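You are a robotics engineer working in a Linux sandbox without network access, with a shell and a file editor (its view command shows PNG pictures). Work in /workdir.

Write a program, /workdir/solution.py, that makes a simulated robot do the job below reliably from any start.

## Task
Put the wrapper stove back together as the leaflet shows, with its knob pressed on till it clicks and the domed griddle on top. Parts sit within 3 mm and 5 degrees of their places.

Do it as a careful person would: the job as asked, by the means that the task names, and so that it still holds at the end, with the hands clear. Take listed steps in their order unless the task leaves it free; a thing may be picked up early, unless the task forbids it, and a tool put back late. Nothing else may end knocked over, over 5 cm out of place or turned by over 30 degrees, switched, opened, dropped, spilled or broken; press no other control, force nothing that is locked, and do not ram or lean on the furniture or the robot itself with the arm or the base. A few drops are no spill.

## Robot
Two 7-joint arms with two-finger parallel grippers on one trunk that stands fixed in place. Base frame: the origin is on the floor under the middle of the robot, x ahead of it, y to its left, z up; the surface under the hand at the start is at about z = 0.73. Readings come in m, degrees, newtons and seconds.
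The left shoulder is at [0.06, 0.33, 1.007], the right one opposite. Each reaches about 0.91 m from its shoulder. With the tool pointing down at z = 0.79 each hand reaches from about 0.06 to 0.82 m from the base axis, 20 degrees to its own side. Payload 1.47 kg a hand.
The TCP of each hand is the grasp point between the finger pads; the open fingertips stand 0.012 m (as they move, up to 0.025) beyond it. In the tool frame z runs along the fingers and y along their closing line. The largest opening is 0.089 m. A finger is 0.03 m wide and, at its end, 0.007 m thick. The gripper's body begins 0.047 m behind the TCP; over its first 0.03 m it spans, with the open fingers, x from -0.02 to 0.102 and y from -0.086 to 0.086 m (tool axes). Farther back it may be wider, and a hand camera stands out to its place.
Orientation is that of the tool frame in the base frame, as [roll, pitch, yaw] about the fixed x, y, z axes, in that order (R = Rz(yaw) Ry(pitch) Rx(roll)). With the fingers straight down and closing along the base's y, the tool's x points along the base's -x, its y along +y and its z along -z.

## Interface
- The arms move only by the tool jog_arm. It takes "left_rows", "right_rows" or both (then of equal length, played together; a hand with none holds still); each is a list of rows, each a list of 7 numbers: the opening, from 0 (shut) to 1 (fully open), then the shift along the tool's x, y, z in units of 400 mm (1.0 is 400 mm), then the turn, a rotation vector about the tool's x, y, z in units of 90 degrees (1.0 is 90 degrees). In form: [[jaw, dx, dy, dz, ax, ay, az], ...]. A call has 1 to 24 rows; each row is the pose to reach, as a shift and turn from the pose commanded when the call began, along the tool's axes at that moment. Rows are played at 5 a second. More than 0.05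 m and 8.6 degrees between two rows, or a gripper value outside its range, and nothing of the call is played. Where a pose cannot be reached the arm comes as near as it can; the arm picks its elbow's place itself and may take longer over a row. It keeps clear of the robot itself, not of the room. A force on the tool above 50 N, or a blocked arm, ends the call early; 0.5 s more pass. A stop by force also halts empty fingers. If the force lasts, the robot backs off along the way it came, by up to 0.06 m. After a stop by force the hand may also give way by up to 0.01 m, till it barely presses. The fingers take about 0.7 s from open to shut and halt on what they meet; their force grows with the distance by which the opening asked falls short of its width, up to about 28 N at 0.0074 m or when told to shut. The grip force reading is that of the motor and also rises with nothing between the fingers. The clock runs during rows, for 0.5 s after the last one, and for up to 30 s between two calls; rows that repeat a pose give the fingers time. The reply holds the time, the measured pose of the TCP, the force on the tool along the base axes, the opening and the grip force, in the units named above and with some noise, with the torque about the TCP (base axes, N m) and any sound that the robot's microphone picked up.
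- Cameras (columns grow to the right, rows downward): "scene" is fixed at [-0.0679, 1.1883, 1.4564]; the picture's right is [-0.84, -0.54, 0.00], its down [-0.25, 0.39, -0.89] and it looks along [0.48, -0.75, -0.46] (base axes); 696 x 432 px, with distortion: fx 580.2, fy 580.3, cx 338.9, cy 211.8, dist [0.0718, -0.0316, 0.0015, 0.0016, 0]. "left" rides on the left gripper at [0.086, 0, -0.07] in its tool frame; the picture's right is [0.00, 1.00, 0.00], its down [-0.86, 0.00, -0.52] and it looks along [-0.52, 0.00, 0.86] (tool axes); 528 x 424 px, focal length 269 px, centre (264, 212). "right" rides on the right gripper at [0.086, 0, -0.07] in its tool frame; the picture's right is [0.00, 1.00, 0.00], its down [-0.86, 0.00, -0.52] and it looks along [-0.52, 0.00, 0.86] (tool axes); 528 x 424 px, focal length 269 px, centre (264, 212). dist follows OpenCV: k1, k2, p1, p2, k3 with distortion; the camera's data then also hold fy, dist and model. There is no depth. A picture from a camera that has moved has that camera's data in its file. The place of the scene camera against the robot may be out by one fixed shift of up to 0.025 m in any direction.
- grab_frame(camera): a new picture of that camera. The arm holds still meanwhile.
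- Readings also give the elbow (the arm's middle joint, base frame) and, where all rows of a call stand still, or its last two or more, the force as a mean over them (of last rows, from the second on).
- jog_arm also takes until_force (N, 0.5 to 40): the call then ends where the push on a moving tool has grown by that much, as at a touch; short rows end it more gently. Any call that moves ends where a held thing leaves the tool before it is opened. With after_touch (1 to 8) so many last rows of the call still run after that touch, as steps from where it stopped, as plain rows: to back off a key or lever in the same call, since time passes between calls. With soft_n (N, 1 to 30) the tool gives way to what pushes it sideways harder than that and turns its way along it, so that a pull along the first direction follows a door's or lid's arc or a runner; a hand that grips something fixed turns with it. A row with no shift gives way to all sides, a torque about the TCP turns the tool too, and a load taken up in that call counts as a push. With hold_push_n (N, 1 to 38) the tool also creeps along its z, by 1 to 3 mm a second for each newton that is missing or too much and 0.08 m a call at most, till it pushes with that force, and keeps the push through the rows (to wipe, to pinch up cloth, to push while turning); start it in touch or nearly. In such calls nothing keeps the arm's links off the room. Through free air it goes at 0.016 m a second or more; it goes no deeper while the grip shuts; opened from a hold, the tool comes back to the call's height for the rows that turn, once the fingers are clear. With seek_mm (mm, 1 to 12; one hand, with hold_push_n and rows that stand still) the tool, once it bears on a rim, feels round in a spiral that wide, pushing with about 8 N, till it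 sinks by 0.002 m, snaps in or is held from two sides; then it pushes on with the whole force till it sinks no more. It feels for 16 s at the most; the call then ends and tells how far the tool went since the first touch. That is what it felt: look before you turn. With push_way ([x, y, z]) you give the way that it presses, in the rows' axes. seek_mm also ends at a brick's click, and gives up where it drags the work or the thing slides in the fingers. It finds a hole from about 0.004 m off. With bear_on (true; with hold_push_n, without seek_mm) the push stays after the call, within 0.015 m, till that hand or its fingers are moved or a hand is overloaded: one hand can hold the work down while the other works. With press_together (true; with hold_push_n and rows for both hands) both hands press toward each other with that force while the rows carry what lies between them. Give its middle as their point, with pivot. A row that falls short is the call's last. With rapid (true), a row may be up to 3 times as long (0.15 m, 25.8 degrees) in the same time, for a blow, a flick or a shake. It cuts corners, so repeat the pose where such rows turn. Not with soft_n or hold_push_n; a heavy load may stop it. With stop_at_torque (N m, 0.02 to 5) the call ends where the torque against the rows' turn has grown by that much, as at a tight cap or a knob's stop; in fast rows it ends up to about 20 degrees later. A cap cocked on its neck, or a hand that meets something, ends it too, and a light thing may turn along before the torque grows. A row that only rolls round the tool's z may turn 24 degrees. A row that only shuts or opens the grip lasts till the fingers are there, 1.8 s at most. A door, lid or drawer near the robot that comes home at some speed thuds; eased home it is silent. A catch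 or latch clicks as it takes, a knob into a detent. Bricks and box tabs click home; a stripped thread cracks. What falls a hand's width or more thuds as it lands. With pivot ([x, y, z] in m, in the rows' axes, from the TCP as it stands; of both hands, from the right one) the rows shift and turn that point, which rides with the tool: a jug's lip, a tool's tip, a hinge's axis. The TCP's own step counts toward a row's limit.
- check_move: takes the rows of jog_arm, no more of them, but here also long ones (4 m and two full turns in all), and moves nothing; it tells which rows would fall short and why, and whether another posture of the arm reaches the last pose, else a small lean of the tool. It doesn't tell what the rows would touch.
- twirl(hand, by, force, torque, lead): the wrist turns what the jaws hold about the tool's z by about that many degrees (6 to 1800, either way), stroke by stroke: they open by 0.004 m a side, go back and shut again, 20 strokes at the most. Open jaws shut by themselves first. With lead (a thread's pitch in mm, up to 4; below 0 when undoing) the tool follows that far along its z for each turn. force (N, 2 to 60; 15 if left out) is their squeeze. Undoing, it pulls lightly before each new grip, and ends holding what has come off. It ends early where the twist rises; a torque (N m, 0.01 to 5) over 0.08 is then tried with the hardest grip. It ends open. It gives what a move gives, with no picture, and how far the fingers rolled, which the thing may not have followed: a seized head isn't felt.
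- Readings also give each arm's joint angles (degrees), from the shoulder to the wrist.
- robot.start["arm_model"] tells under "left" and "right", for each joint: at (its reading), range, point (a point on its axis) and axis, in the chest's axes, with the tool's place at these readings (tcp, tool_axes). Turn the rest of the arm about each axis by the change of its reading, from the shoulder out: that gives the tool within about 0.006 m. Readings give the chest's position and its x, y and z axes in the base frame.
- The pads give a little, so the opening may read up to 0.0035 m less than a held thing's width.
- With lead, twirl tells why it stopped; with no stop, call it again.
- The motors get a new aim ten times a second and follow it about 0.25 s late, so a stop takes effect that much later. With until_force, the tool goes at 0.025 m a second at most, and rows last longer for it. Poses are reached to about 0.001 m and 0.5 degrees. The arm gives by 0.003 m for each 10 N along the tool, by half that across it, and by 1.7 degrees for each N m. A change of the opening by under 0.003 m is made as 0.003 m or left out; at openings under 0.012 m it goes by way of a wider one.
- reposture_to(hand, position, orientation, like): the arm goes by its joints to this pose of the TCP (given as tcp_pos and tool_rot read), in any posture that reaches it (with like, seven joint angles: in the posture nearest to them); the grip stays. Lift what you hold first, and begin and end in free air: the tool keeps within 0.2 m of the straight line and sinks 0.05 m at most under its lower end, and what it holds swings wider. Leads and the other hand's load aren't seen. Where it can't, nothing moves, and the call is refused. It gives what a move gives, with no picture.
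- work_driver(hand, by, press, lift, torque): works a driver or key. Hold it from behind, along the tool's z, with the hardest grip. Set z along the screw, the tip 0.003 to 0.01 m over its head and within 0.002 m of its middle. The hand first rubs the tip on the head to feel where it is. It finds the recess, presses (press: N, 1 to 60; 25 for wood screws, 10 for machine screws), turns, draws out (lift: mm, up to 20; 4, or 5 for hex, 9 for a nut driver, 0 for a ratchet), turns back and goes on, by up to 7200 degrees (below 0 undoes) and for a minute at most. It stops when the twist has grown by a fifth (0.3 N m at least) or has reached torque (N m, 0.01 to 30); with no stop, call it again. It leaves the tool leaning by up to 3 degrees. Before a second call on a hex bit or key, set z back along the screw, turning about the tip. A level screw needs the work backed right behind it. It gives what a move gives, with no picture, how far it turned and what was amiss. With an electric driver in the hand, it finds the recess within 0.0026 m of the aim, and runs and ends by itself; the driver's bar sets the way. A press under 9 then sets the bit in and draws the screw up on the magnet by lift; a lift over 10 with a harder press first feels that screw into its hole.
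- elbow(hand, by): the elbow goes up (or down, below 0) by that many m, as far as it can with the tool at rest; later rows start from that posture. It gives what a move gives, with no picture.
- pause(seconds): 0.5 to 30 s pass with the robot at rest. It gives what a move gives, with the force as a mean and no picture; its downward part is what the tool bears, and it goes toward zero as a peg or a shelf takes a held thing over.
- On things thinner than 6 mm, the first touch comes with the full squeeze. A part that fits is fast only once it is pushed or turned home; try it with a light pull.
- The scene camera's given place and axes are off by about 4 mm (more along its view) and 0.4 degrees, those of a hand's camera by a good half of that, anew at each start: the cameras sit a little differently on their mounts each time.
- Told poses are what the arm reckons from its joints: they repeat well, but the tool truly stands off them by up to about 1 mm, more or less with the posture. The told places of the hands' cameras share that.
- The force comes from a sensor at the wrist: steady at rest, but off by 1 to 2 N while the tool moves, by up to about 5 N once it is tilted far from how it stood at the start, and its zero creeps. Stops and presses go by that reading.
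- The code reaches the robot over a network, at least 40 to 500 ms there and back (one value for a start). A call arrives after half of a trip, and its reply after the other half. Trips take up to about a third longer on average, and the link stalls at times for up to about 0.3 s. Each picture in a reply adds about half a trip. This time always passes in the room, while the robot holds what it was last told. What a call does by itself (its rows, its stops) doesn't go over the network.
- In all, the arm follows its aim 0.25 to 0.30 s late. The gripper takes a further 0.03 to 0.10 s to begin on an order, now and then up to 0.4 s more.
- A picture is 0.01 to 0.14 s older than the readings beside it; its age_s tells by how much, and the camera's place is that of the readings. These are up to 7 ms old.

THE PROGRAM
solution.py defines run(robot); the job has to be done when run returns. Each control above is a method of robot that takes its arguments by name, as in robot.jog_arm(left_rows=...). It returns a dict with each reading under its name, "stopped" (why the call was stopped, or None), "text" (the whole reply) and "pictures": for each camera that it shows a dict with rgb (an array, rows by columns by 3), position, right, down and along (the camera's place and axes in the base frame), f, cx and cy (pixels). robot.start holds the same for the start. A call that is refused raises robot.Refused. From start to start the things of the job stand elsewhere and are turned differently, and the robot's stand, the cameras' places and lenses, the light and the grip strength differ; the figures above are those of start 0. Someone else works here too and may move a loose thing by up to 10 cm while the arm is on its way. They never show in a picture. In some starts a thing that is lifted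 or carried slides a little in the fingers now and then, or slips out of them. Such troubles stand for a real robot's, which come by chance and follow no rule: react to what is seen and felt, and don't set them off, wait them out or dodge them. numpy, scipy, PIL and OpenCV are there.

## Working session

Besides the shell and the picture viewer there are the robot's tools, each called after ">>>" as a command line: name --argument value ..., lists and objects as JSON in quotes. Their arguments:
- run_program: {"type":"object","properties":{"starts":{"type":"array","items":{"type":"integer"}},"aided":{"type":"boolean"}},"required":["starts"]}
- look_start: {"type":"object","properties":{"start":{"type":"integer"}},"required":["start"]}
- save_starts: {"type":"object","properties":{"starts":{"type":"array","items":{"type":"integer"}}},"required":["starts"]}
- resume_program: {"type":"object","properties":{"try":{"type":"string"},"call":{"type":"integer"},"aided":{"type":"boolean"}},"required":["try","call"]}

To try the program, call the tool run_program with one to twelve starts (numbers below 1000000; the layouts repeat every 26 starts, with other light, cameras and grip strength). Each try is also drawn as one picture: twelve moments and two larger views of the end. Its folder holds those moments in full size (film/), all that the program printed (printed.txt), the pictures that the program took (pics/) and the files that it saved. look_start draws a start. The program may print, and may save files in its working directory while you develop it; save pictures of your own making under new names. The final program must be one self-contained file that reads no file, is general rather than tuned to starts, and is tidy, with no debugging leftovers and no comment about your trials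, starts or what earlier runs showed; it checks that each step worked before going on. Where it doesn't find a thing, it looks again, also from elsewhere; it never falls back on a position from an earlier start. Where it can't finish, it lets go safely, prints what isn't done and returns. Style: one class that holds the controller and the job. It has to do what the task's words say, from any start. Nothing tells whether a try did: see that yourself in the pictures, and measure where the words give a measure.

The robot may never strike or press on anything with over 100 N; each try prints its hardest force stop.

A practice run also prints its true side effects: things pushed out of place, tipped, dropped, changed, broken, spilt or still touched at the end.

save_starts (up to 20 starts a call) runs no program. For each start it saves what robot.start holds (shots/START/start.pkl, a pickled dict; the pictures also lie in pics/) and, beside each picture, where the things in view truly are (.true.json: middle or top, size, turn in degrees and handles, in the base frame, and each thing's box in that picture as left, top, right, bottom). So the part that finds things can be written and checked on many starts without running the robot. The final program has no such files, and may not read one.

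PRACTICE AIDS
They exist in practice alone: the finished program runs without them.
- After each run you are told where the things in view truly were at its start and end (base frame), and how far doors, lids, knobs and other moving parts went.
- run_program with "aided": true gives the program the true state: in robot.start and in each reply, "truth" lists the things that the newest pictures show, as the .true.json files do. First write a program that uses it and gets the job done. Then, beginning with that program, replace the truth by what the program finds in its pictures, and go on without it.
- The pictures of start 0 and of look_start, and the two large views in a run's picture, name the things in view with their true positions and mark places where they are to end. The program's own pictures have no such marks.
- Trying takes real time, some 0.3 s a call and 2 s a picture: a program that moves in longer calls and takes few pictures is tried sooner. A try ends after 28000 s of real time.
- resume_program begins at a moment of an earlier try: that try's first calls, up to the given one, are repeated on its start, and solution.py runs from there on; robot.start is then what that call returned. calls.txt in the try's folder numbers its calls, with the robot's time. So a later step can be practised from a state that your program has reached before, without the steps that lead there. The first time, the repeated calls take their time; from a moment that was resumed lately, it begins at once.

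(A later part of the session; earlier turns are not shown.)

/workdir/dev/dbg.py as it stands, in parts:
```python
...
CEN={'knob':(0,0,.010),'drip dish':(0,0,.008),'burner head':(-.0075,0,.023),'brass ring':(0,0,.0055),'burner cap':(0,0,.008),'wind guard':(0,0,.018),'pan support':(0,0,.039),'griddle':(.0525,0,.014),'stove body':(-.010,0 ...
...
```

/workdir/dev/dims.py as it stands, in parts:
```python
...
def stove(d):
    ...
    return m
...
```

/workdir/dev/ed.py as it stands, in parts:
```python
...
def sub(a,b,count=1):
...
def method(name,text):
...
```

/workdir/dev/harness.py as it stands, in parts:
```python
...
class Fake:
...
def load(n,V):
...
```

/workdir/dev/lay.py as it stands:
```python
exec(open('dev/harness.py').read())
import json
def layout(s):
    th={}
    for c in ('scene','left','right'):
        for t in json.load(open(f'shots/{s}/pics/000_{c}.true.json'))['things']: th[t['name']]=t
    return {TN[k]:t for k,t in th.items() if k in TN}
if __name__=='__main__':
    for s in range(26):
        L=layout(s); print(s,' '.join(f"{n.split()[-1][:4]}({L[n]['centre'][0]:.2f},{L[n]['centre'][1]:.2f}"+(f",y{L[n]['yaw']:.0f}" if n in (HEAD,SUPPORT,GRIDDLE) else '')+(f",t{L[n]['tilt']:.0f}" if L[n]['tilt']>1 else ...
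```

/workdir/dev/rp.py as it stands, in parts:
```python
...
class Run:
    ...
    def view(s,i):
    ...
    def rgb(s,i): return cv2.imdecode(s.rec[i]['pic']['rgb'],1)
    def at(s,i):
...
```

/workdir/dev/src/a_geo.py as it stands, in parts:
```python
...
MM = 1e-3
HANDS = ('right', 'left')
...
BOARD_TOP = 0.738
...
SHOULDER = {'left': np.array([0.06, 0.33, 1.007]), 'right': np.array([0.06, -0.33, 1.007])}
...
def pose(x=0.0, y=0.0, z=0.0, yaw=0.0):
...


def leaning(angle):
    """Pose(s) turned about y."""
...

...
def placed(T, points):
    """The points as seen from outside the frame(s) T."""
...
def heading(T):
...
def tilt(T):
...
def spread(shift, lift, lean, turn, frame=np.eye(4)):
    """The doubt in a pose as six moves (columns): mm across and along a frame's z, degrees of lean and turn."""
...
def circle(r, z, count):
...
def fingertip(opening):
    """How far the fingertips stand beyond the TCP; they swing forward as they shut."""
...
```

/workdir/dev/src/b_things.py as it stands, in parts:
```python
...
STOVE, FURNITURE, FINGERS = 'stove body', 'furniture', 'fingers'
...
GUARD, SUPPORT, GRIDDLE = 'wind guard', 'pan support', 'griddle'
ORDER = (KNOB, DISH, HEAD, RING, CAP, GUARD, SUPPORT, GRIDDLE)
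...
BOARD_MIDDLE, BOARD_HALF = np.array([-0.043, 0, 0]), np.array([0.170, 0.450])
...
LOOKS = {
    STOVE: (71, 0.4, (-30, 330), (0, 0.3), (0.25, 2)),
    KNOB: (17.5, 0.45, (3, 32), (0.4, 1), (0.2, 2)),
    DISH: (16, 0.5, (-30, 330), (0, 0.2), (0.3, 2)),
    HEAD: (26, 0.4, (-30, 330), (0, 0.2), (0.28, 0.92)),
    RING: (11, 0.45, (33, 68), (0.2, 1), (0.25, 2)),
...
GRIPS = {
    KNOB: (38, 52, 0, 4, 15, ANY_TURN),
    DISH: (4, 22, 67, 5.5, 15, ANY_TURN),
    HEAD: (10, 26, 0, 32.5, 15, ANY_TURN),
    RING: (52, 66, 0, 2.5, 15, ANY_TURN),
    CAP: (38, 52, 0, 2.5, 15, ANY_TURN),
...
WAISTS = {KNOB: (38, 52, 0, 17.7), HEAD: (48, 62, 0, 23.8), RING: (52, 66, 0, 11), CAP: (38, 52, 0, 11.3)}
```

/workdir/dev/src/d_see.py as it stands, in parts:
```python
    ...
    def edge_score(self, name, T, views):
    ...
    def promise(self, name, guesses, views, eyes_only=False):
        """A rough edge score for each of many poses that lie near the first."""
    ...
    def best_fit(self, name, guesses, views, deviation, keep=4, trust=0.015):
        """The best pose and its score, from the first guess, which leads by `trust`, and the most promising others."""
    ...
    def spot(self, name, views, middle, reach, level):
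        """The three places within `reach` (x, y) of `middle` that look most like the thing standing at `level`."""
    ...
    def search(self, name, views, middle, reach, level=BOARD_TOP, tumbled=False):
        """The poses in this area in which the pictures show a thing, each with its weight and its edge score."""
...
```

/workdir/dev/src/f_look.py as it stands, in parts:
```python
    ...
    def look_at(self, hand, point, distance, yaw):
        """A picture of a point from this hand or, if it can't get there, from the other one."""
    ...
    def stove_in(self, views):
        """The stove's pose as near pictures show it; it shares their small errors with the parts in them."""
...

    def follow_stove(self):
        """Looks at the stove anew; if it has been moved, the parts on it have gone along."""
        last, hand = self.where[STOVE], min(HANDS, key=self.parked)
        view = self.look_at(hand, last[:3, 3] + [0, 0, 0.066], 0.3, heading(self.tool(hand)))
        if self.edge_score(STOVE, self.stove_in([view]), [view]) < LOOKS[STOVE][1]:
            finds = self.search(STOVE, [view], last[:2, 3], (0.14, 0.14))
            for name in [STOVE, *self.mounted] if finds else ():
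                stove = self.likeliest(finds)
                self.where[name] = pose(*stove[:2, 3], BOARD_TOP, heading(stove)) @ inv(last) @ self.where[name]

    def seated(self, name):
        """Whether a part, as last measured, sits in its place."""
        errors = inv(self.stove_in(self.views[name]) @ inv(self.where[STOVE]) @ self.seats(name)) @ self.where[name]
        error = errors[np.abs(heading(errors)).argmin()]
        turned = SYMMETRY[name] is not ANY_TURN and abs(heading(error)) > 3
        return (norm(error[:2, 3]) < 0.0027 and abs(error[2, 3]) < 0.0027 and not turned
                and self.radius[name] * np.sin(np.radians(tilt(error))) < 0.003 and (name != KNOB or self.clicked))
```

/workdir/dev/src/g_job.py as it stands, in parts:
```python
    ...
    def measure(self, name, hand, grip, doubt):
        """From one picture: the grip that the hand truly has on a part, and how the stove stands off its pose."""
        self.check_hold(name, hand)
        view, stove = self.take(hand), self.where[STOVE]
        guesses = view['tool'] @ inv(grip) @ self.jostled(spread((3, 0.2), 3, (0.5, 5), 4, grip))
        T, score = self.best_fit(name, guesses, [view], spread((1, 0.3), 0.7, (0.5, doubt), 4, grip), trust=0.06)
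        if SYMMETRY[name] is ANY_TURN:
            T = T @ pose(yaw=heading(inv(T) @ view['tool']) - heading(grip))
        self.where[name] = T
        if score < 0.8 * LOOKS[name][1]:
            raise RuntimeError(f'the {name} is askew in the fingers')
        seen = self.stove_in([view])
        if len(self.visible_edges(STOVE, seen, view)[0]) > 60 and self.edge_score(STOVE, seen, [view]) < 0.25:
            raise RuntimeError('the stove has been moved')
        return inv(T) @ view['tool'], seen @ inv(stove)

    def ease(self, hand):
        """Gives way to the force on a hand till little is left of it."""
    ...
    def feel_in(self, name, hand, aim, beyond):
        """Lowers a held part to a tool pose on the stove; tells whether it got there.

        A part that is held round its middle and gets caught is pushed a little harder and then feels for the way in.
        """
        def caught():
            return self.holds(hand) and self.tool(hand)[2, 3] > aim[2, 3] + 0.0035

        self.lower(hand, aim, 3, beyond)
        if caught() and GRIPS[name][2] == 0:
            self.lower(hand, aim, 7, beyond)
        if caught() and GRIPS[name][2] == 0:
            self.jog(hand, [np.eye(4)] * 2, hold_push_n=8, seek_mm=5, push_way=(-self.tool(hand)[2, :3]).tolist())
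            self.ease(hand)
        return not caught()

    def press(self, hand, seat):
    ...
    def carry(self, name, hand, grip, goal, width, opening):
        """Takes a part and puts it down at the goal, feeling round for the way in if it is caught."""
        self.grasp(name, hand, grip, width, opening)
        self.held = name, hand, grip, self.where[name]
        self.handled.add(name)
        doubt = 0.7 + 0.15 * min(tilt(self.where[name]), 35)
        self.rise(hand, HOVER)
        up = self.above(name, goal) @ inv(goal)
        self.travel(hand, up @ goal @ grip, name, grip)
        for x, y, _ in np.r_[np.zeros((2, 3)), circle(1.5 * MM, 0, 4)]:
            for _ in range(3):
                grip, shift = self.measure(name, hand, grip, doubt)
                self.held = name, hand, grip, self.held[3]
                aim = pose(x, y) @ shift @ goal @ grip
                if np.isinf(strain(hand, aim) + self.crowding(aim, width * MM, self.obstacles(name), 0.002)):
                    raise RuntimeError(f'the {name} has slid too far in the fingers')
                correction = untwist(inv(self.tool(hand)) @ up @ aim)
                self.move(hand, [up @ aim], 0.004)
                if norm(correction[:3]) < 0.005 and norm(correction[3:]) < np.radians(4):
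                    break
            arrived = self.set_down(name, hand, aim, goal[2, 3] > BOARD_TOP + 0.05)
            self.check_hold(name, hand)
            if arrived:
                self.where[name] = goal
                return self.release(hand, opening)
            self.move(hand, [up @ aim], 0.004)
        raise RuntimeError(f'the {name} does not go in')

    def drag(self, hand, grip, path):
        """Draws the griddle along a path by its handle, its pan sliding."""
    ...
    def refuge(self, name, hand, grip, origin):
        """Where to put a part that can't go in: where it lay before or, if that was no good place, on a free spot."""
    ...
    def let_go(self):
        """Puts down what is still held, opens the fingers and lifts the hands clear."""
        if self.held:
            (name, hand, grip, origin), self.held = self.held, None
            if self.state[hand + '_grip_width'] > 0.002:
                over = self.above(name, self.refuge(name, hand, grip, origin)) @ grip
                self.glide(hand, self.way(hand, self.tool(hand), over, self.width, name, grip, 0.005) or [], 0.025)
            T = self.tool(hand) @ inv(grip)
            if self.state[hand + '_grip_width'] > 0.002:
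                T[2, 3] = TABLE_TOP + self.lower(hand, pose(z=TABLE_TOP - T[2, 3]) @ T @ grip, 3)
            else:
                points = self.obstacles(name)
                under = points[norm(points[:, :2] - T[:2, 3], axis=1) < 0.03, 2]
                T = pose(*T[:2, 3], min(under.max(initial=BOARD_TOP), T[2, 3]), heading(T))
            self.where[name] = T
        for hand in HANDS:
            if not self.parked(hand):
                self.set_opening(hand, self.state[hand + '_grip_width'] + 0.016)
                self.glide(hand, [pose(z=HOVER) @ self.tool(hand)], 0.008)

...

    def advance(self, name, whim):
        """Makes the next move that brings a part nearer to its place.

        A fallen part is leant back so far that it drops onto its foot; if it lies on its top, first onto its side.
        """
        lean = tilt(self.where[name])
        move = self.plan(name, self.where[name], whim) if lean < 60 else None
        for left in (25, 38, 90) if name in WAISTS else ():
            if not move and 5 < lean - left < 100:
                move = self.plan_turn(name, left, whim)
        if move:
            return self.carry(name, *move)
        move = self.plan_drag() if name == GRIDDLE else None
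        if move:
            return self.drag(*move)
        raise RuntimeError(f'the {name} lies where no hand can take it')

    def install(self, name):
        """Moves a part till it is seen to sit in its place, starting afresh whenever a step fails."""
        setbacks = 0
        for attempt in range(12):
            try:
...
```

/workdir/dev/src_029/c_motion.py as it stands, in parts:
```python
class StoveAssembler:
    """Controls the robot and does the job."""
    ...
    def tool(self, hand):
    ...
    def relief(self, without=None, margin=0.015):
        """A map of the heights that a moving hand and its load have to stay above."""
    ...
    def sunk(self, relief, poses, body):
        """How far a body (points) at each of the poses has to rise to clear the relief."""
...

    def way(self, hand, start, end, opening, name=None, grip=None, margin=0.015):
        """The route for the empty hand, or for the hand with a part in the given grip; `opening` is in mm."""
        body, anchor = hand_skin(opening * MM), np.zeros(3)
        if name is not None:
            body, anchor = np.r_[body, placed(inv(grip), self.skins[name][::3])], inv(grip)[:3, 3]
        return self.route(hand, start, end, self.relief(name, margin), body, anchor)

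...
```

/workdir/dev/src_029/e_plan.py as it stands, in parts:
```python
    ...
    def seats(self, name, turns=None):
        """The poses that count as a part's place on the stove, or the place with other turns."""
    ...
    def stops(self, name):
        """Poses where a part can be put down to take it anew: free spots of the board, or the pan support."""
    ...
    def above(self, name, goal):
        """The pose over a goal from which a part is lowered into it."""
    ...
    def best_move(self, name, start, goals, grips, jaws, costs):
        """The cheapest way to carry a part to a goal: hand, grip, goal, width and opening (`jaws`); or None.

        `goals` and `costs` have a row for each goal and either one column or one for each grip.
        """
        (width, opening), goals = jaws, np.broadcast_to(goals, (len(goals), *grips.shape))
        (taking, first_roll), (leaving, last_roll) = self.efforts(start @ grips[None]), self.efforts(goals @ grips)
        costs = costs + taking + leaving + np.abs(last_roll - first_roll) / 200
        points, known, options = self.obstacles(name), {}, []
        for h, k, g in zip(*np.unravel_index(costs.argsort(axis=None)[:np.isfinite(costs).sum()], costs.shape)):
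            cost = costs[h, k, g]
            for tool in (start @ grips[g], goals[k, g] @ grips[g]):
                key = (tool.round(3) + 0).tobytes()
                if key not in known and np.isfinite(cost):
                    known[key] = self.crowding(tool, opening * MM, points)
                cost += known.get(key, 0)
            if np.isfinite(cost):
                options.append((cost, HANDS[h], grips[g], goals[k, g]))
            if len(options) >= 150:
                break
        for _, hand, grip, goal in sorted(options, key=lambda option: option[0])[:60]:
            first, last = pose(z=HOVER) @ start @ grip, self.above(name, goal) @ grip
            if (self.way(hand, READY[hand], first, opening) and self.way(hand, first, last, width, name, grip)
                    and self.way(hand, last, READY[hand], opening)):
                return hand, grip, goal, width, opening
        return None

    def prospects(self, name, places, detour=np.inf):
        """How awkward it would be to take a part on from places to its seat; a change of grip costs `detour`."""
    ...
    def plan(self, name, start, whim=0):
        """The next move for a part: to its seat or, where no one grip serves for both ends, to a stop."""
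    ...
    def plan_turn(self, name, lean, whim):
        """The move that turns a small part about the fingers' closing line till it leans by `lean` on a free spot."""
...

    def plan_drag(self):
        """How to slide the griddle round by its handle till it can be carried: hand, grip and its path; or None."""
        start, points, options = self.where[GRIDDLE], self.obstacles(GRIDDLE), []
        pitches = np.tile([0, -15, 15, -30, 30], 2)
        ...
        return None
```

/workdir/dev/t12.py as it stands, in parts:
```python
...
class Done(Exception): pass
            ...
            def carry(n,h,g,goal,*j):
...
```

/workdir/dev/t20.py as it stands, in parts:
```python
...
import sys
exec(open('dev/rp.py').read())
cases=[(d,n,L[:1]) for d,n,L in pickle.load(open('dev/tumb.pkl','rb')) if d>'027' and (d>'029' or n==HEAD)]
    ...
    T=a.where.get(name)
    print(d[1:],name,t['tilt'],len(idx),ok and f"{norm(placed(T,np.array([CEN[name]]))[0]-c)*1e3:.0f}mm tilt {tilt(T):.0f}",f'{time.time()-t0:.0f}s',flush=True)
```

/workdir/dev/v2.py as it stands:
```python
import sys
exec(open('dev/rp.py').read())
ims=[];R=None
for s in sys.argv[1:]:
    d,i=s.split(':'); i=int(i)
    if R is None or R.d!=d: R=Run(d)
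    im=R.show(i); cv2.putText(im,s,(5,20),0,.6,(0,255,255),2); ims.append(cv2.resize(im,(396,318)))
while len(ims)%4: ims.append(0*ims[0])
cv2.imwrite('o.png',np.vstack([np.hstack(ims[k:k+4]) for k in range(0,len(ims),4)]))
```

```bash
cd /workdir; sed -n '449,458p' runs/030_start57/calls.txt | cut -c1-260; ls runs/030_start57 runs/030_start57/film | head -30; timeout 200 python3 dev/v2.py 030_start57:105 030_start57:106 030_start57:107 030_start57:108 030_start57:109 030_start57:110 030_start60:47 030_start60:48
```

```text
449 1123.6 s jog_arm
450 1125.3 s jog_arm
451 1127.3 s jog_arm
452 1130.2 s jog_arm
453 1133.0 s jog_arm
454 1135.4 s jog_arm
455 1138.5 s jog_arm
456 1140.7 s jog_arm
457 1142.3 s jog_arm
458 1144.3 s jog_arm
runs/030_start57:
calls.txt
film
film.png
log.txt
pics
printed.txt
rec.pkl
solution.py

runs/030_start57/film:
00_0s.png
01_32s.png
02_69s.png
03_124s.png
04_213s.png
05_266s.png
06_377s.png
07_470s.png
08_696s.png
09_864s.png
10_1124s.png
11_1247s.png
```

View /workdir/o.png

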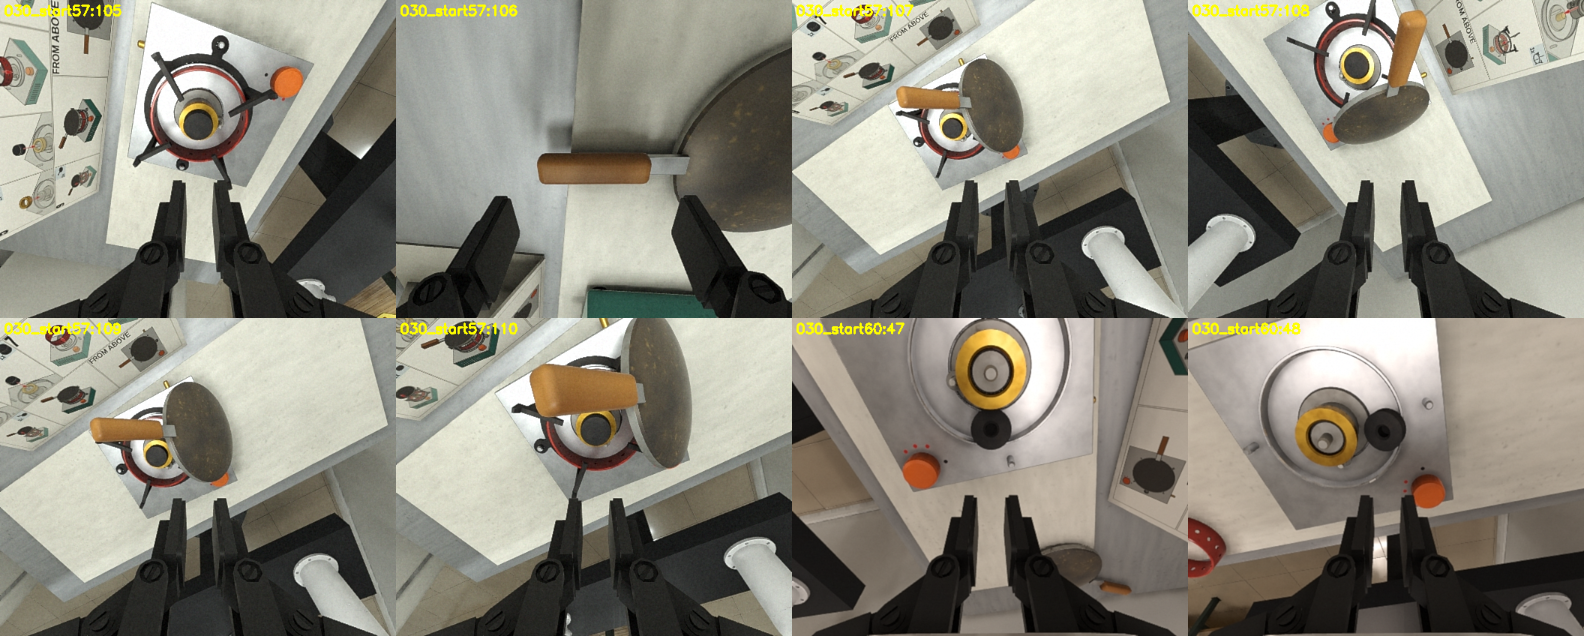

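```bash
cd /workdir; cat dev/t12.py; cat > solution.py <<'E'
def run(robot):
    print(robot.start['text'])
    for c in ('scene','right'): robot.grab_frame(camera=c)
E
```

```text
exec(open('dev/lay.py').read().replace("__name__=='__main__'","0"))
import sys
rng=np.random.default_rng(int(sys.argv[3]) if len(sys.argv)>3 else 1); which=[ORDER[int(c)] for c in sys.argv[1]]
def pit(T): return -np.degrees(np.arctan2(T[2,0],-T[2,2]))
def desc(T,m):
    h,g,goal=m; p=T@g; q=goal@g
    return f"{h[0]} y{heading(p):.0f}>{heading(q):.0f} p{pit(p):.0f}>{pit(q):.0f} {(goal[:2,3]*100).round()}"
class Done(Exception): pass
for s in eval(sys.argv[2]):
    L=layout(s); a=StoveAssembler(Fake(s))
    c=L[STOVE]['centre'] if STOVE in L else [.678,-.113,0]
    a.where[STOVE]=a.where[FURNITURE]=pose(c[0]+.01,c[1],BOARD_TOP)
    for n in ORDER:
        T=true_pose(n,L[n]); T[2,3]=BOARD_TOP; a.where[n]=T
    for n in ORDER:
        if n in which:
            O=cKDTree(a.obstacles(n)[:,:2]); lean=rng.choice([90,180]) if n in(KNOB,CAP) else rng.choice([90,133]) if n==HEAD else 90
            for _ in range(200):
                ang=rng.uniform(0,7); T=pose(*a.where[n][:2,3]+rng.uniform(0,.07)*np.array([np.cos(ang),np.sin(ang)]),0,rng.uniform(0,360))@twist([0,0,0,0,np.radians(lean),0])@pose(yaw=rng.choice([-122,122])*(lean!=133))
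                P=placed(T,a.skins[n]); T[2,3]=a.floor(T[None,:3,3])[0]-P[:,2].min()
                if O.query(P[:,:2])[0].min()>.002: a.where[n]=T; break
            t0=time.time(); txt=[f'lean {lean}']
            def carry(n,h,g,goal,*j):
                txt.append(desc(a.where[n],(h,g,goal))); a.where[n]=goal
                if goal[2,3]>.79: raise Done
                if tilt(goal)<42: a.where[n]=pose(*goal[:2,3],BOARD_TOP,heading(goal))
            a.carry=carry
            try:
                for k in range(5): a.advance(n,0)
            except Done: pass
            except RuntimeError as e: txt.append(f'NONE!!!! {(a.where[n][:3,3]*1e3).round()} axis {np.degrees(np.arctan2(*a.where[n][1::-1,2])):.0f} stops {len(a.stops(n))//12} gap {O.query(placed(a.where[n],a.skins[n])[:,:2])[0].min():.3f}')
            if os.environ.get('V') or 'NONE' in txt[-1]: print(s,n,f'{time.time()-t0:.1f}s',' | '.join(txt),flush=True)
        a.where[n]=a.seats(n)[0]
```

>>> resume_program --try "030_start57" --call 454 --aided true

```text
start 57: the program ran to its end; ended at 1136 s after 2 calls; force stops 0; side effects: stove pan is still touched; picture: runs/031_start57/film.png
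truly, at the start (base frame, m): drip dish middle [0.574, 0.034, 0.746], turned 175.0 degrees; burner head middle [0.638, -0.4, 0.761], turned -179.0 degrees; brass flame ring middle [0.557, -0.391, 0.743], turned -74.0 degrees; burner cap middle [0.383, -0.352, 0.746], turned 150.0 degrees; red wind guard middle [0.446, 0.27, 0.756], turned 25.0 degrees; pan support middle [0.669, 0.242, 0.776], turned -83.0 degrees; domed wrapper griddle middle [0.58, -0.582, 0.752], turned -14.0 degrees; gas knob middle [0.385, -0.216, 0.748], turned 0.0 degrees; stove body middle [0.578, -0.163, 0.788], turned -90.0 degrees; white prep board middle [0.545, -0.163, 0.734], turned -90.0 degrees
truly, at the end (base frame, m): drip dish middle [0.589, -0.162, 0.812], turned 162.0 degrees; burner head middle [0.582, -0.161, 0.834], turned -89.0 degrees; red wind guard middle [0.589, -0.163, 0.826], turned -17.0 degrees; pan support middle [0.589, -0.16, 0.846], turned -89.0 degrees; domed wrapper griddle middle [0.591, -0.127, 0.897], turned 89.0 degrees; gas knob middle [0.493, -0.241, 0.816], turned 23.0 degrees; stove body middle [0.58, -0.161, 0.788], turned -89.0 degrees; white prep board middle [0.545, -0.163, 0.734], turned -90.0 degrees; stove leaflet middle [0.836, -0.109, 0.863], turned -91.0 degrees
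t: 1135.4
left_tcp_pos: [0.2804, 0.3796, 1.0301]
left_tool_rot: [-179.8, 0.0, -110.1]
left_contact_force: [0.9, 0.5, 0.1]
left_mean force: [0.97, 0.57, 0.12]
left_moment: [-0.1, 0.16, 0.02]
left_grip_width: 0.0696
left_grip_force: 0.1
left_joint angles: [-12.3, -52.1, -0.4, 147.0, -0.2, 84.9, -122.7]
left_elbow: [-0.134, 0.2878, 1.229]
right_tcp_pos: [0.5926, -0.0297, 0.9233]
right_tool_rot: [177.8, 0.2, -1.2]
right_contact_force: [1.2, -18.5, -3.7]
right_mean force: [1.02, -18.46, -3.99]
right_moment: [-0.35, -0.1, -0.19]
right_grip_width: 0.0823
right_grip_force: 27.5
right_joint angles: [13.3, 32.7, 22.8, 81.4, -14.7, 70.0, 39.4]
right_elbow: [0.2489, -0.264, 1.228]
right joints allow a turn about the tool's z of: [150.0, -230.0]
chest position: [0.0002, -0.0005, 1.0069]
chest axes: [[1.0, 0.0, -0.0001], [0.0, 1.0, 0.0005], [0.0001, -0.0005, 1.0]]
```

```bash
cd /workdir; ls runs/031_start57/pics; python3 - <<'E'
import cv2,glob,numpy as np
f=sorted(glob.glob('runs/031_start57/pics/*.png'))[-2:]
ims=[cv2.imread(x) for x in f]; cv2.imwrite('o.png',np.hstack([cv2.resize(i,(int(i.shape[1]*560/i.shape[0]),560)) for i in ims]))
E
```

```text
505_scene.json
505_scene.png
506_right.json
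506_right.png
```

View /workdir/o.png

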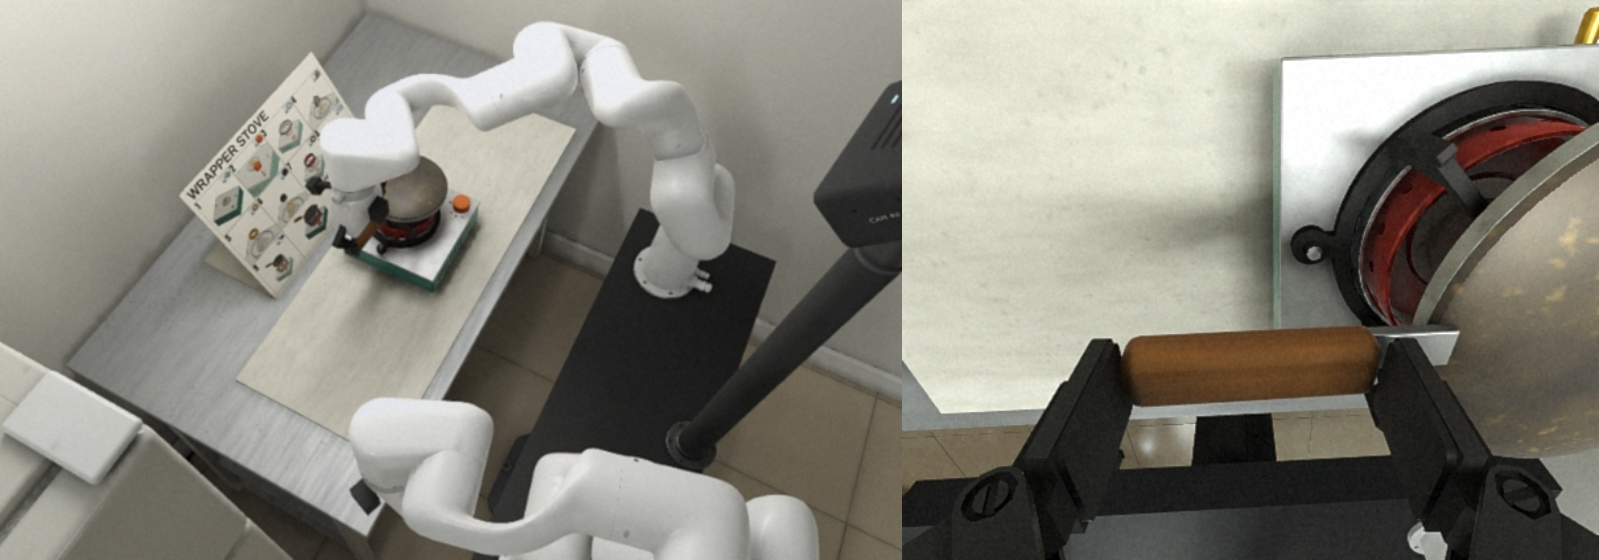

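```bash
cd /workdir; python3 - <<'E'
import re,glob,numpy as np,collections
D=collections.defaultdict(list)
for f in sorted(glob.glob('runs/0[23]*/log.txt')):
    new=False
    for l in open(f):
        if 'CARRY' in l: new=True
        m=re.search(r'held (.*) slide \[(.*?)\] \[(.*?)\]',l)
        if m and new: D[m[1]].append(np.r_[np.fromstring(m[2],sep=' '),np.fromstring(m[3],sep=' ')]); new=False
np.set_printoptions(precision=1,suppress=True)
for k,v in D.items():
    v=np.abs(v); print(k,len(v),'med',np.median(v,0),'max',v.max(0))
E
grep -c "fell short" runs/0[23]*/log.txt | grep -v ':0'; cat dev/t7.py | head -40
```

```text
knob 60 med [0.3 0.  0.3 0.  0.2 0. ] max [1.4 0.7 2.7 2.3 9.3 3. ]
drip dish 42 med [0.5 0.5 0.3 0.7 0.2 0. ] max [1.4 0.6 4.2 1.5 1.3 0.1]
burner head 49 med [0.3 0.  0.3 0.1 0.1 0.3] max [2.1 0.1 4.8 0.3 3.2 7.8]
brass ring 41 med [0.3 0.  0.3 0.1 0.2 0. ] max [1.1 0.2 5.3 0.8 1.6 1. ]
burner cap 43 med [0.3 0.  0.2 0.  0.1 0. ] max [1.9 0.4 6.  0.8 3.6 0.4]
wind guard 35 med [0.7 0.3 0.3 0.2 0.1 0. ] max [3.  0.8 7.3 1.5 3.1 0.4]
pan support 36 med [0.3 0.5 0.3 0.2 0.2 0.1] max [2.8 0.5 5.4 2.3 6.7 1.2]
griddle 47 med [0.5 0.1 0.4 0.2 0.3 0.3] max [2.7 0.4 4.4 2.8 1.7 1.5]
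runs/023_start15/log.txt:1
runs/023_start24/log.txt:1
runs/030_start57/log.txt:1
exec(open('dev/lay.py').read().replace("__name__=='__main__'","0"))
import sys
rng=np.random.default_rng(1); moved=float(sys.argv[1]); which=[ORDER[int(c)] for c in sys.argv[2]]
def desc(a,T,m):
    h,g,goal=m[:3]; c=0; p=T@g; q=goal@g
    return f"{h[0]} c{c:.1f} yaw{heading(p):.0f}>{heading(q):.0f} pitch{180-tilt(q):.0f} goal{goal[:3,3].round(2)}"
for s in (range(26) if len(sys.argv)<4 else map(int,sys.argv[3].split(','))):
    L=layout(s); a=StoveAssembler(Fake(s))
    c=L[STOVE]['centre'] if STOVE in L else [.678,-.113,0]
    a.where[STOVE]=a.where[FURNITURE]=pose(c[0]+.01,c[1],BOARD_TOP)
    for n in ORDER:
        T=true_pose(n,L[n]); T[2,3]=BOARD_TOP; a.where[n]=T
    out=[]
    for n in ORDER:
        if n in which:
            if moved:
                O=a.obstacles(n)
                for _ in range(200):
                    ang=rng.uniform(0,7); T=pose(*rng.uniform(.03,moved)*np.array([np.cos(ang),np.sin(ang)]))@a.where[n]
                    P=placed(T,a.skins[n][::7])
                    from scipy.spatial import cKDTree
                    if a.floor(T[None,:3,3])[0]==BOARD_TOP and cKDTree(O[:,:2]).query(P[:,:2])[0].min()>.008: a.where[n]=T; break
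            t0=time.time(); txt=[]
            for k in range(5):
                T=a.where[n]; m=a.plan(n,T)
                if m is None and n==GRIDDLE:
                    w=a.plan_drag()
                    if w: a.where[n]=w[2][-1]; txt.append(f'DRAG {w[0][0]} {heading(inv(T)@w[2][-1]):.0f} {norm((w[2][-1]-T)[:2,3])*1e3:.0f}mm pitch{180-tilt(w[1]):.0f}'); continue
                if m is None: txt.append(f'NONE!!!! {T[:2,3]} {heading(T):.0f} S{a.where[STOVE][:2,3]}'); break
                txt.append(desc(a,T,m)); a.where[n]=m[2]
                if min(norm(m[2]-Z) for Z in a.seats(n))<1e-6: break
            if any('NONE' in x for x in txt) or len(txt)>3 or (len(txt)>1 and n!=GRIDDLE) or time.time()-t0>15 or os.environ.get('V'): print(s,n,f'{time.time()-t0:.1f}s',' | '.join(txt),flush=True)
        a.where[n]=a.seats(n)[0]
```

```bash
cd /workdir; cat > dev/e5.py <<'E'
import sys; sys.path.insert(0,'dev')
from ed import *
sub('''    def way(self, hand''','''    def load(self, name, grip):
        """The points of a held part in the tool frame, as low as it may slide and sag in the fingers."""
        points = placed(inv(grip), self.skins[name][::3])
        points[:, 2] += 0.006 + 0.1 * norm(points[:, :2], axis=1)
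        return points

    def way(self, hand''')
sub("np.r_[body, placed(inv(grip), self.skins[name][::3])], inv","np.r_[body, self.load(name, grip)], inv")
method('above','''    def above(self, name, goal, grip):
        """The tool pose over a goal from which a part is lowered into it."""
        rise = self.sunk(self.relief(name), goal @ grip, self.load(name, grip)) - 0.006
        return pose(z=np.clip(rise, 0.02, 0.06)) @ goal @ grip
''')
sub("self.above(name, goal) @ grip\n","self.above(name, goal, grip)\n")
sub("""        up = self.above(name, goal) @ inv(goal)
""","""        up = self.above(name, goal, grip) @ inv(goal @ grip)
""")
sub("""                over = self.above(name, self.refuge(name, hand, grip, origin)) @ grip
""","""                self.ease(hand)
                over = self.above(name, self.refuge(name, hand, grip, origin), grip)
""")
method('follow_stove','''    def follow_stove(self):
        """Looks at the stove anew; if it has been moved, the parts on it have gone along."""
        def shift_to(stove):
            move = pose(*stove[:2, 3], BOARD_TOP, heading(stove)) @ inv(self.where[STOVE])
            self.where.update({name: move @ self.where[name] for name in (STOVE, *self.mounted)})

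        last, hand = self.where[STOVE], min(HANDS, key=self.parked)
        views = [self.look_at(hand, last[:3, 3] + [0, 0, 0.066], 0.3, heading(self.tool(hand)))]
        if self.edge_score(STOVE, self.stove_in(views), views) > LOOKS[STOVE][1] + 0.1:
            return
        steps = sorted(np.arange(-0.11, 0.11, 0.003), key=abs)
        shifts = pose(*np.array(list(product(steps, steps))).T)
        fans = (shifts @ last @ pose(yaw=yaw) for yaw in np.arange(-30, 31, 1.5))
        guesses = np.array([last] + [fan[self.promise(STOVE, fan, views).argmax()] for fan in fans])
        shift_to(self.best_fit(STOVE, guesses, views, spread(5, 0.3, 0.1, 2))[0])
        shift_to(self.stove_in(views))
        if self.edge_score(STOVE, self.where[STOVE], views) < LOOKS[STOVE][1]:
            shift_to(last)
            raise RuntimeError('the stove is not to be seen')
''')
sub('''        for left in (25, 38, 90) if name in WAISTS else ():
            if not move and 5 < lean - left < 100:
''','''        for left in (25, 38, 90, 180) if name in WAISTS else ():
            if not move and -45 < lean - left < 100 and lean > 40:
''')
E
python3 dev/e5.py; grep -h "follow" runs/0[23]*/log.txt | wc -l; cat > dev/t21.py <<'E'
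# follow_stove on recorded views, with a shifted prior
import sys,re
exec(open('dev/rp.py').read())
rng=np.random.default_rng(0)
for d in sys.argv[1:]:
    R=Run(d); a=R.a; a.state=a.robot.start
    L=[int(re.search(r' p(\d+)\]',l)[1]) for l in open(f'runs/{d}/log.txt') if 'follow' in l]
    for i in L[::-1][:6]:
        v=R.at(i); a.mounted=[n for n in ORDER if n in a.where and min(norm(a.where[n][:3,3]-Z[:3,3]) for Z in a.seats(n))<.004]
        S=a.where[STOVE]; s0=a.edge_score(STOVE,a.stove_in([v]),[v])
        if s0>.5:
            M=pose(*rng.uniform(-.06,.06,2))@S@pose(yaw=rng.uniform(-20,20))@inv(S)
            for n in [STOVE]+a.mounted: a.where[n]=M@a.where[n]
        a.look_at=lambda *x:v; t0=time.time()
        try: a.follow_stove()
        except RuntimeError as e: print(e)
        t=R.rec[i]['truth'][STOVE]; T=a.where[STOVE]
        print(d,i,len(a.mounted),f's0 {s0:.2f}',((placed(T,np.array([CEN[STOVE]]))[0]-t['centre'])*1e3).round(1),round(heading(T)-t['yaw']-90,1),f'{time.time()-t0:.0f}s',flush=True)
E
export OMP_NUM_THREADS=1 OPENBLAS_NUM_THREADS=1; (ulimit -v 2000000; timeout 500 python3 dev/t21.py 030_start57 030_start61 > dev/o0.txt 2>&1 & timeout 500 python3 dev/t12.py 024 'range(0,26,2)' > dev/o1.txt 2>&1; wait); cat dev/o0.txt; cut -c1-250 dev/o1.txt
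```

```text
172
030_start57 110 7 s0 0.09 [0.9 0.7 0. ] 0.2 11s
030_start57 105 7 s0 0.83 [0.7 0.6 0. ] 0.2 13s
030_start57 93 6 s0 0.72 [-0.2  1.   0. ] 0.0 10s
030_start57 82 5 s0 0.75 [-0.7  0.2  0. ] 0.1 7s
030_start57 71 4 s0 0.75 [0.7 0.9 0. ] 0.0 7s
030_start57 66 4 s0 0.80 [0.7 0.3 0. ] 0.1 8s
030_start61 95 7 s0 0.78 [-0.7 -1.8  0. ] -0.3 7s
030_start61 85 6 s0 0.71 [-0.3 -0.9  0. ] 0.2 11s
030_start61 74 5 s0 0.72 [-0.6  0.   0. ] 0.0 12s
030_start61 63 4 s0 0.70 [-0.  -1.4  0. ] -0.2 11s
030_start61 58 4 s0 0.71 [-0.1 -0.8  0. ] -0.1 10s
030_start61 53 4 s0 0.74 [ 0.1 -0.9  0. ] -0.0 10s
4 burner cap 7.6s lean 90 | NONE!!!! [ 652. -392.  757.] axis -30 stops 24 gap 0.006
8 knob 4.9s lean 90 | NONE!!!! [475. -69. 757.] axis -77 stops 10 gap 0.015
14 burner cap 4.6s lean 90 | NONE!!!! [541. -67. 757.] axis 137 stops 24 gap 0.008
20 burner head 2.9s lean 90 | NONE!!!! [ 779. -229.  762.] axis 113 stops 5 gap 0.014
22 knob 3.0s lean 180 | NONE!!!! [ 470. -308.  750.] axis -112 stops 7 gap 0.014
```

```bash
cd /workdir; cat > dev/e6.py <<'E'
import sys; sys.path.insert(0,'dev')
from ed import *
sub('''    def plan_drag(self):''','''    def plan_shift(self, name):
        """The move that takes a small part, lying on its side in a tight corner, by its two ends to a free spot."""
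        start, length = self.where[name], self.skins[name][:, 2].max()
        yaw, side, depth = np.array(list(product(range(0, 360, 10), (-90, 90), (0, 6 * MM)))).T
        grips = pose(0, 0, length / 2, yaw) @ leaning(-90) @ pose(0, 0, depth - fingertip(length), side)
        grips, rest = grips[(start @ grips)[:, 2, 2] < -0.8], pose(*-start[:3, 3]) @ start
        rest[2, 3] = -placed(rest, self.skins[name])[:, 2].min()
        jaws = round(length / MM), round(length / MM) + 14
        return self.best_move(name, start, self.stops(name)[:, None] @ rest, grips, jaws, 3 * (start @ grips)[:, 2, 2])

    def plan_drag(self):''')
method('advance','''    def advance(self, name, whim):
        """Makes the next move that brings a part nearer to its place.

        A fallen part is leant back so far that it drops onto its foot; if it lies on its top, first onto its side.
        Where there is no room for that, it is taken to a free spot as it lies.
        """
        lean = tilt(self.where[name])
        move = self.plan(name, self.where[name], whim) if lean < 60 else None
        if name in WAISTS and lean > 30:
            for new_lean in (25, 38, 90, 180):
                if not move and -45 < lean - new_lean < 100:
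                    move = self.plan_turn(name, new_lean, whim)
            if not move and 60 < lean < 120:
                move = self.plan_shift(name)
        if move:
            return self.carry(name, *move)
        move = self.plan_drag() if name == GRIDDLE else None
        if move:
            return self.drag(*move)
        raise RuntimeError(f'the {name} lies where no hand can take it')
''')
sub("heading(inv(T) @ view['tool']) - heading(grip))","heading(inv(T) @ guesses[0]))")
E
python3 dev/e6.py
export OMP_NUM_THREADS=1 OPENBLAS_NUM_THREADS=1; (ulimit -v 2000000; timeout 550 python3 dev/t7.py 0 567 > dev/o0.txt 2>&1 & timeout 550 python3 dev/t12.py 024 'range(0,26,2)' > dev/o1.txt 2>&1; wait); cut -c1-250 dev/o0.txt dev/o1.txt
```

```text
16 griddle 19.7s DRAG r -0 50mm pitch0 | r c0.0 yaw20>180 pitch0 goal[ 0.6 -0.1  0.9]
14 burner cap 8.8s lean 90 | NONE!!!! [541. -67. 757.] axis 137 stops 24 gap 0.008
20 burner head 4.1s lean 90 | NONE!!!! [ 779. -229.  762.] axis 113 stops 5 gap 0.014
22 knob 9.0s lean 180 | NONE!!!! [ 470. -308.  750.] axis -112 stops 7 gap 0.014
```

```bash
cd /workdir; export OMP_NUM_THREADS=1 OPENBLAS_NUM_THREADS=1; (ulimit -v 2000000; timeout 560 python3 dev/t7.py 0.1 7 > dev/o0.txt 2>&1 & timeout 560 python3 dev/t7.py 0.1 0123456 > dev/o1.txt 2>&1; wait); cut -c1-250 dev/o0.txt dev/o1.txt; cat dev/mis.py
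```

```text
14 griddle 1.1s NONE!!!! [ 0.8 -0.5] -52 S[ 0.7 -0.1]
16 knob 8.4s NONE!!!! [ 0.4 -0.2] -125 S[ 0.6 -0.1]
def _turn(s, name, lean):
    s.inspect(name); old = dict(WAISTS); WAISTS[CAP] = (38, 52, 0, 15 if lean == 90 else 11.3); m = s.plan_turn(name, lean, 0); WAISTS.update(old)
    if not m: s.P('MISCHIEF no plan', name, lean); return False
    s.P('MISCHIEF', name, lean); s.carry(name, *m)
    if lean > 120: s.where[name] = pose(*s.where[name][:2, 3], BOARD_TOP) @ s.overturned(name); s.inspect(name)
    return True
def _assemble(s):
    s.survey(ORDER, [s.find_stove()])
    for name in (CAP, RING, HEAD):
        try:
            if _turn(s, name, 90) and name != HEAD: _turn(s, name, 155)
        except (RuntimeError, s.robot.Refused): s.let_go()
    for name in (CAP, RING, HEAD):
        try:
            for _ in range(4):
                s.inspect(name)
                if tilt(s.where[name]) < 30: break
                s.advance(name, 0)
        except (RuntimeError, s.robot.Refused): s.let_go()
Dbg.assemble = _assemble
```

```bash
cd /workdir; sed -i 's/NONE!!!! {T\[:2,3\]} {heading(T):.0f} S{a.where\[STOVE\]\[:2,3\]}'"'"');/NONE!!!! {(T[:2,3]*1e3).round()} {heading(T):.0f} S{(a.where[STOVE][:2,3]*1e3).round()}'"'"'); pickle.dump((n,a.where),open(f"dev\/none_{s}_{n[:4]}.pkl","wb"));/' dev/t7.py; export OMP_NUM_THREADS=1 OPENBLAS_NUM_THREADS=1; (ulimit -v 2000000; timeout 560 python3 dev/t7.py 0.1 7 > dev/o0.txt 2>&1 & timeout 560 python3 dev/t7.py 0.1 0123456 > dev/o1.txt 2>&1; wait); cut -c1-250 dev/o0.txt dev/o1.txt; cat > dev/v3.py <<'E'
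exec(open('dev/harness.py').read())
import sys
a=StoveAssembler(Fake(0)); ims=[]
for f in sys.argv[1:]:
    n,a.where=pickle.load(open(f,'rb')); im=np.full((560,760,3),255,np.uint8)
    px=lambda p:(int(380-(p[1]+.1)*550),int(560-(p[0]-.1)*650))
    px=lambda p:(int(380-(p[1]+.1)*560),int(560-(p[0]-.05)*560))
    for k,T in a.where.items():
        for p in placed(T,a.skins[k]): cv2.circle(im,px(p),0,(0,0,255) if k==n else (90,90,90),-1)
    B=placed(a.where[FURNITURE],BOARD_MIDDLE+np.array([[1,1,0],[1,-1,0],[-1,-1,0],[-1,1,0]])*np.r_[BOARD_HALF,0]); cv2.polylines(im,[np.array([px(p) for p in B])],True,(0,160,0))
    for h in HANDS: cv2.circle(im,px(SHOULDER[h]),5,(255,0,0),-1)
    ims.append(im)
cv2.imwrite('o.png',np.hstack(ims))
E
python3 dev/v3.py dev/none_*.pkl
```

```text
14 griddle 0.8s NONE!!!! [ 789. -517.] -52 S[ 688. -113.]
16 knob 5.6s NONE!!!! [ 431. -163.] -125 S[ 588. -113.]
```

View /workdir/o.png

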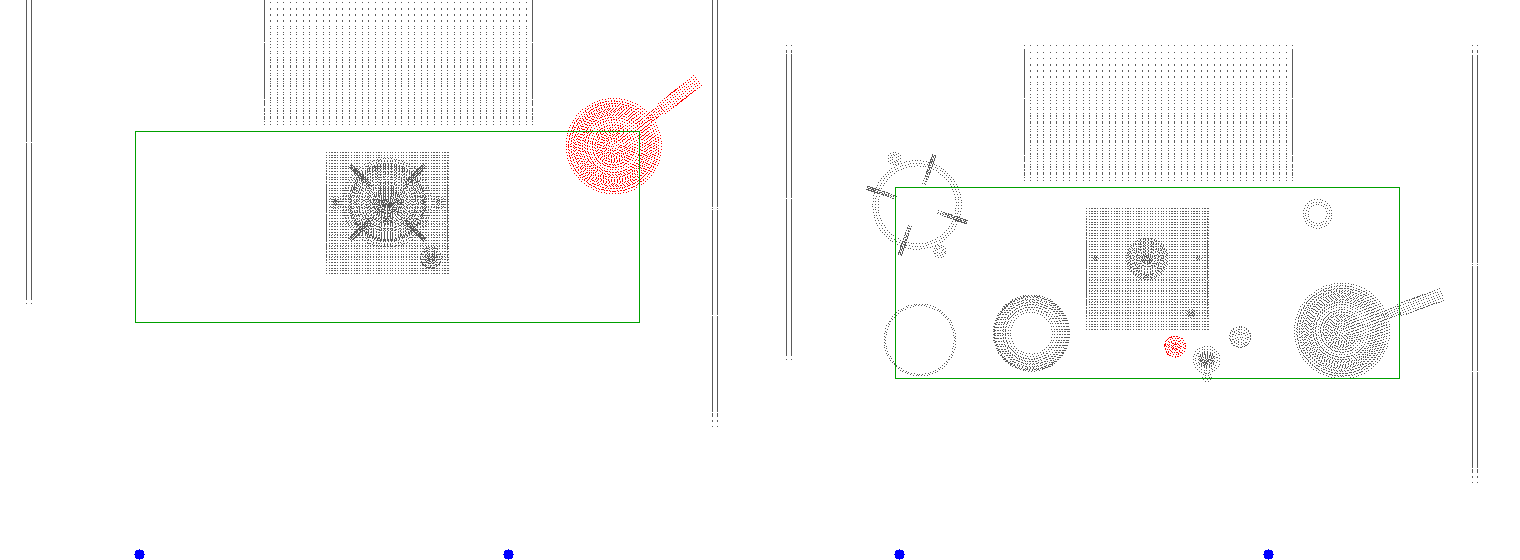

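```bash
cd /workdir; cat > dev/e7.py <<'E'
import sys; sys.path.insert(0,'dev')
from ed import *
method('plan','''    def plan(self, name, start, whim=0):
        """The next move for a part: to its seat or, where no one grip serves for both ends, to a stop."""
        (grips, costs), (width, opening) = self.grips(name), GRIPS[name][:2]
        costs = costs + whim * self.random.random(len(grips))
        for to_seat, gape in product((True, False), sorted({opening, width + 7}, reverse=True)):
            goals = self.seats(name) if to_seat else self.stops(name)
            onward = 0 if to_seat else self.prospects(name, goals)[:, None]
            move = self.best_move(name, start, goals[:, None], grips, (width, gape), costs + onward)
            if move:
                return move
        return None
''')
E
python3 dev/e7.py; cat > dev/t22.py <<'E'
exec(open('dev/rp.py').read())
a=StoveAssembler(Fake(0)); n,a.where=pickle.load(open('dev/none_16_knob.pkl','rb')); m=a.plan(n,a.where[n]); print(m and (m[0],m[2][:3,3],m[3:]))
best=None
for d in ('030_start55','030_start56','030_start59','030_start61'):
    R=Run(d)
    for i,r in enumerate(R.rec):
        if FURNITURE not in r['where']: continue
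        cam=r['tool']@r['mount'][r['hand']]; F=r['where'][FURNITURE]
        C=placed(F,np.array([[.26,.22,.27],[.26,-.26,.27],[.14,-.26,0],[.14,.22,0]])); q=placed(inv(cam),C); uv=q[:,:2]/q[:,2:]*269+[264,212]
        if (q[:,2]>.05).all() and (uv>-40).all() and (uv<[570,400]).all():
            ar=cv2.contourArea(uv.astype(np.float32))
            if best is None or ar>best[0]: best=(ar,R.rgb(i),uv,d,i)
print(best[0],best[3:]); H=cv2.getPerspectiveTransform(best[2].astype(np.float32),np.float32([[50,50],[1150,50],[1150,720],[50,720]]))
cv2.imwrite('o.png',cv2.warpPerspective(best[1][:,:,::-1],H,(1200,770),flags=cv2.INTER_CUBIC))
E
timeout 300 python3 dev/t22.py; ls dev/*.png dev/*.md dev/*.txt 2>/dev/null | tr '\n' ' '
```

```text
None
48790.16334479046 ('030_start55', 81)
dev/o0.txt dev/o1.txt 
```

View /workdir/o.png

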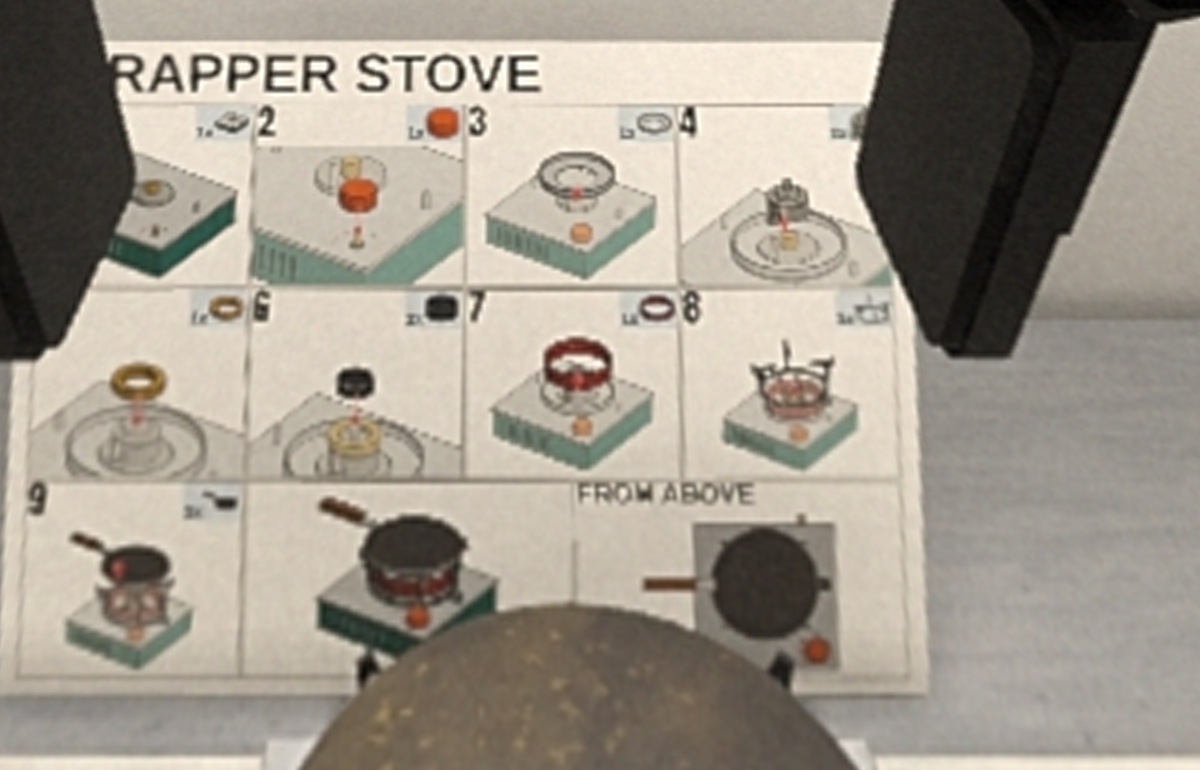

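```bash
cd /workdir; cat > dev/t23.py <<'E'
exec(open('dev/rp.py').read())
ims=[]
for d in [d for d in sorted(os.listdir('runs')) if d[:3] in ('022','023','029')][::2][:16]:
    R=Run(d); best=None
    for i,r in enumerate(R.rec):
        if FURNITURE not in r['where']: continue
        cam=r['tool']@r['mount'][r['hand']]; F=r['where'][FURNITURE]
        C=placed(F,np.array([[.26,.24,.27],[.26,-.17,.27],[.14,-.17,0],[.14,.24,0]])); q=placed(inv(cam),C); uv=q[:,:2]/q[:,2:]*269+[264,212]
        if (q[:,2]>.05).all():
            g=np.array([[u,w] for u in np.linspace(0,1,8) for w in np.linspace(0,1,8)]); P=C[0]+g[:,:1]*(C[1]-C[0])+g[:,1:]*(C[3]-C[0]); p=placed(inv(cam),P); p=p[:,:2]/p[:,2:]*269+[264,212]
            ok=((p>0)&(p<[528,255])).all(1).mean(); ar=ok**4*cv2.contourArea(uv.astype(np.float32))
            if best is None or ar>best[0]: best=(ar,R.rgb(i),uv)
    H=cv2.getPerspectiveTransform(best[2].astype(np.float32),np.float32([[0,0],[390,0],[390,260],[0,260]]))
    im=cv2.warpPerspective(best[1][:,:,::-1],H,(390,270),flags=cv2.INTER_CUBIC); cv2.putText(im,d,(150,18),0,.5,(0,0,255),1); ims.append(im); del R
cv2.imwrite('o.png',np.vstack([np.hstack(ims[k:k+4]) for k in range(0,16,4)]))
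E
timeout 300 python3 dev/t23.py
```

```text
(no output)
```

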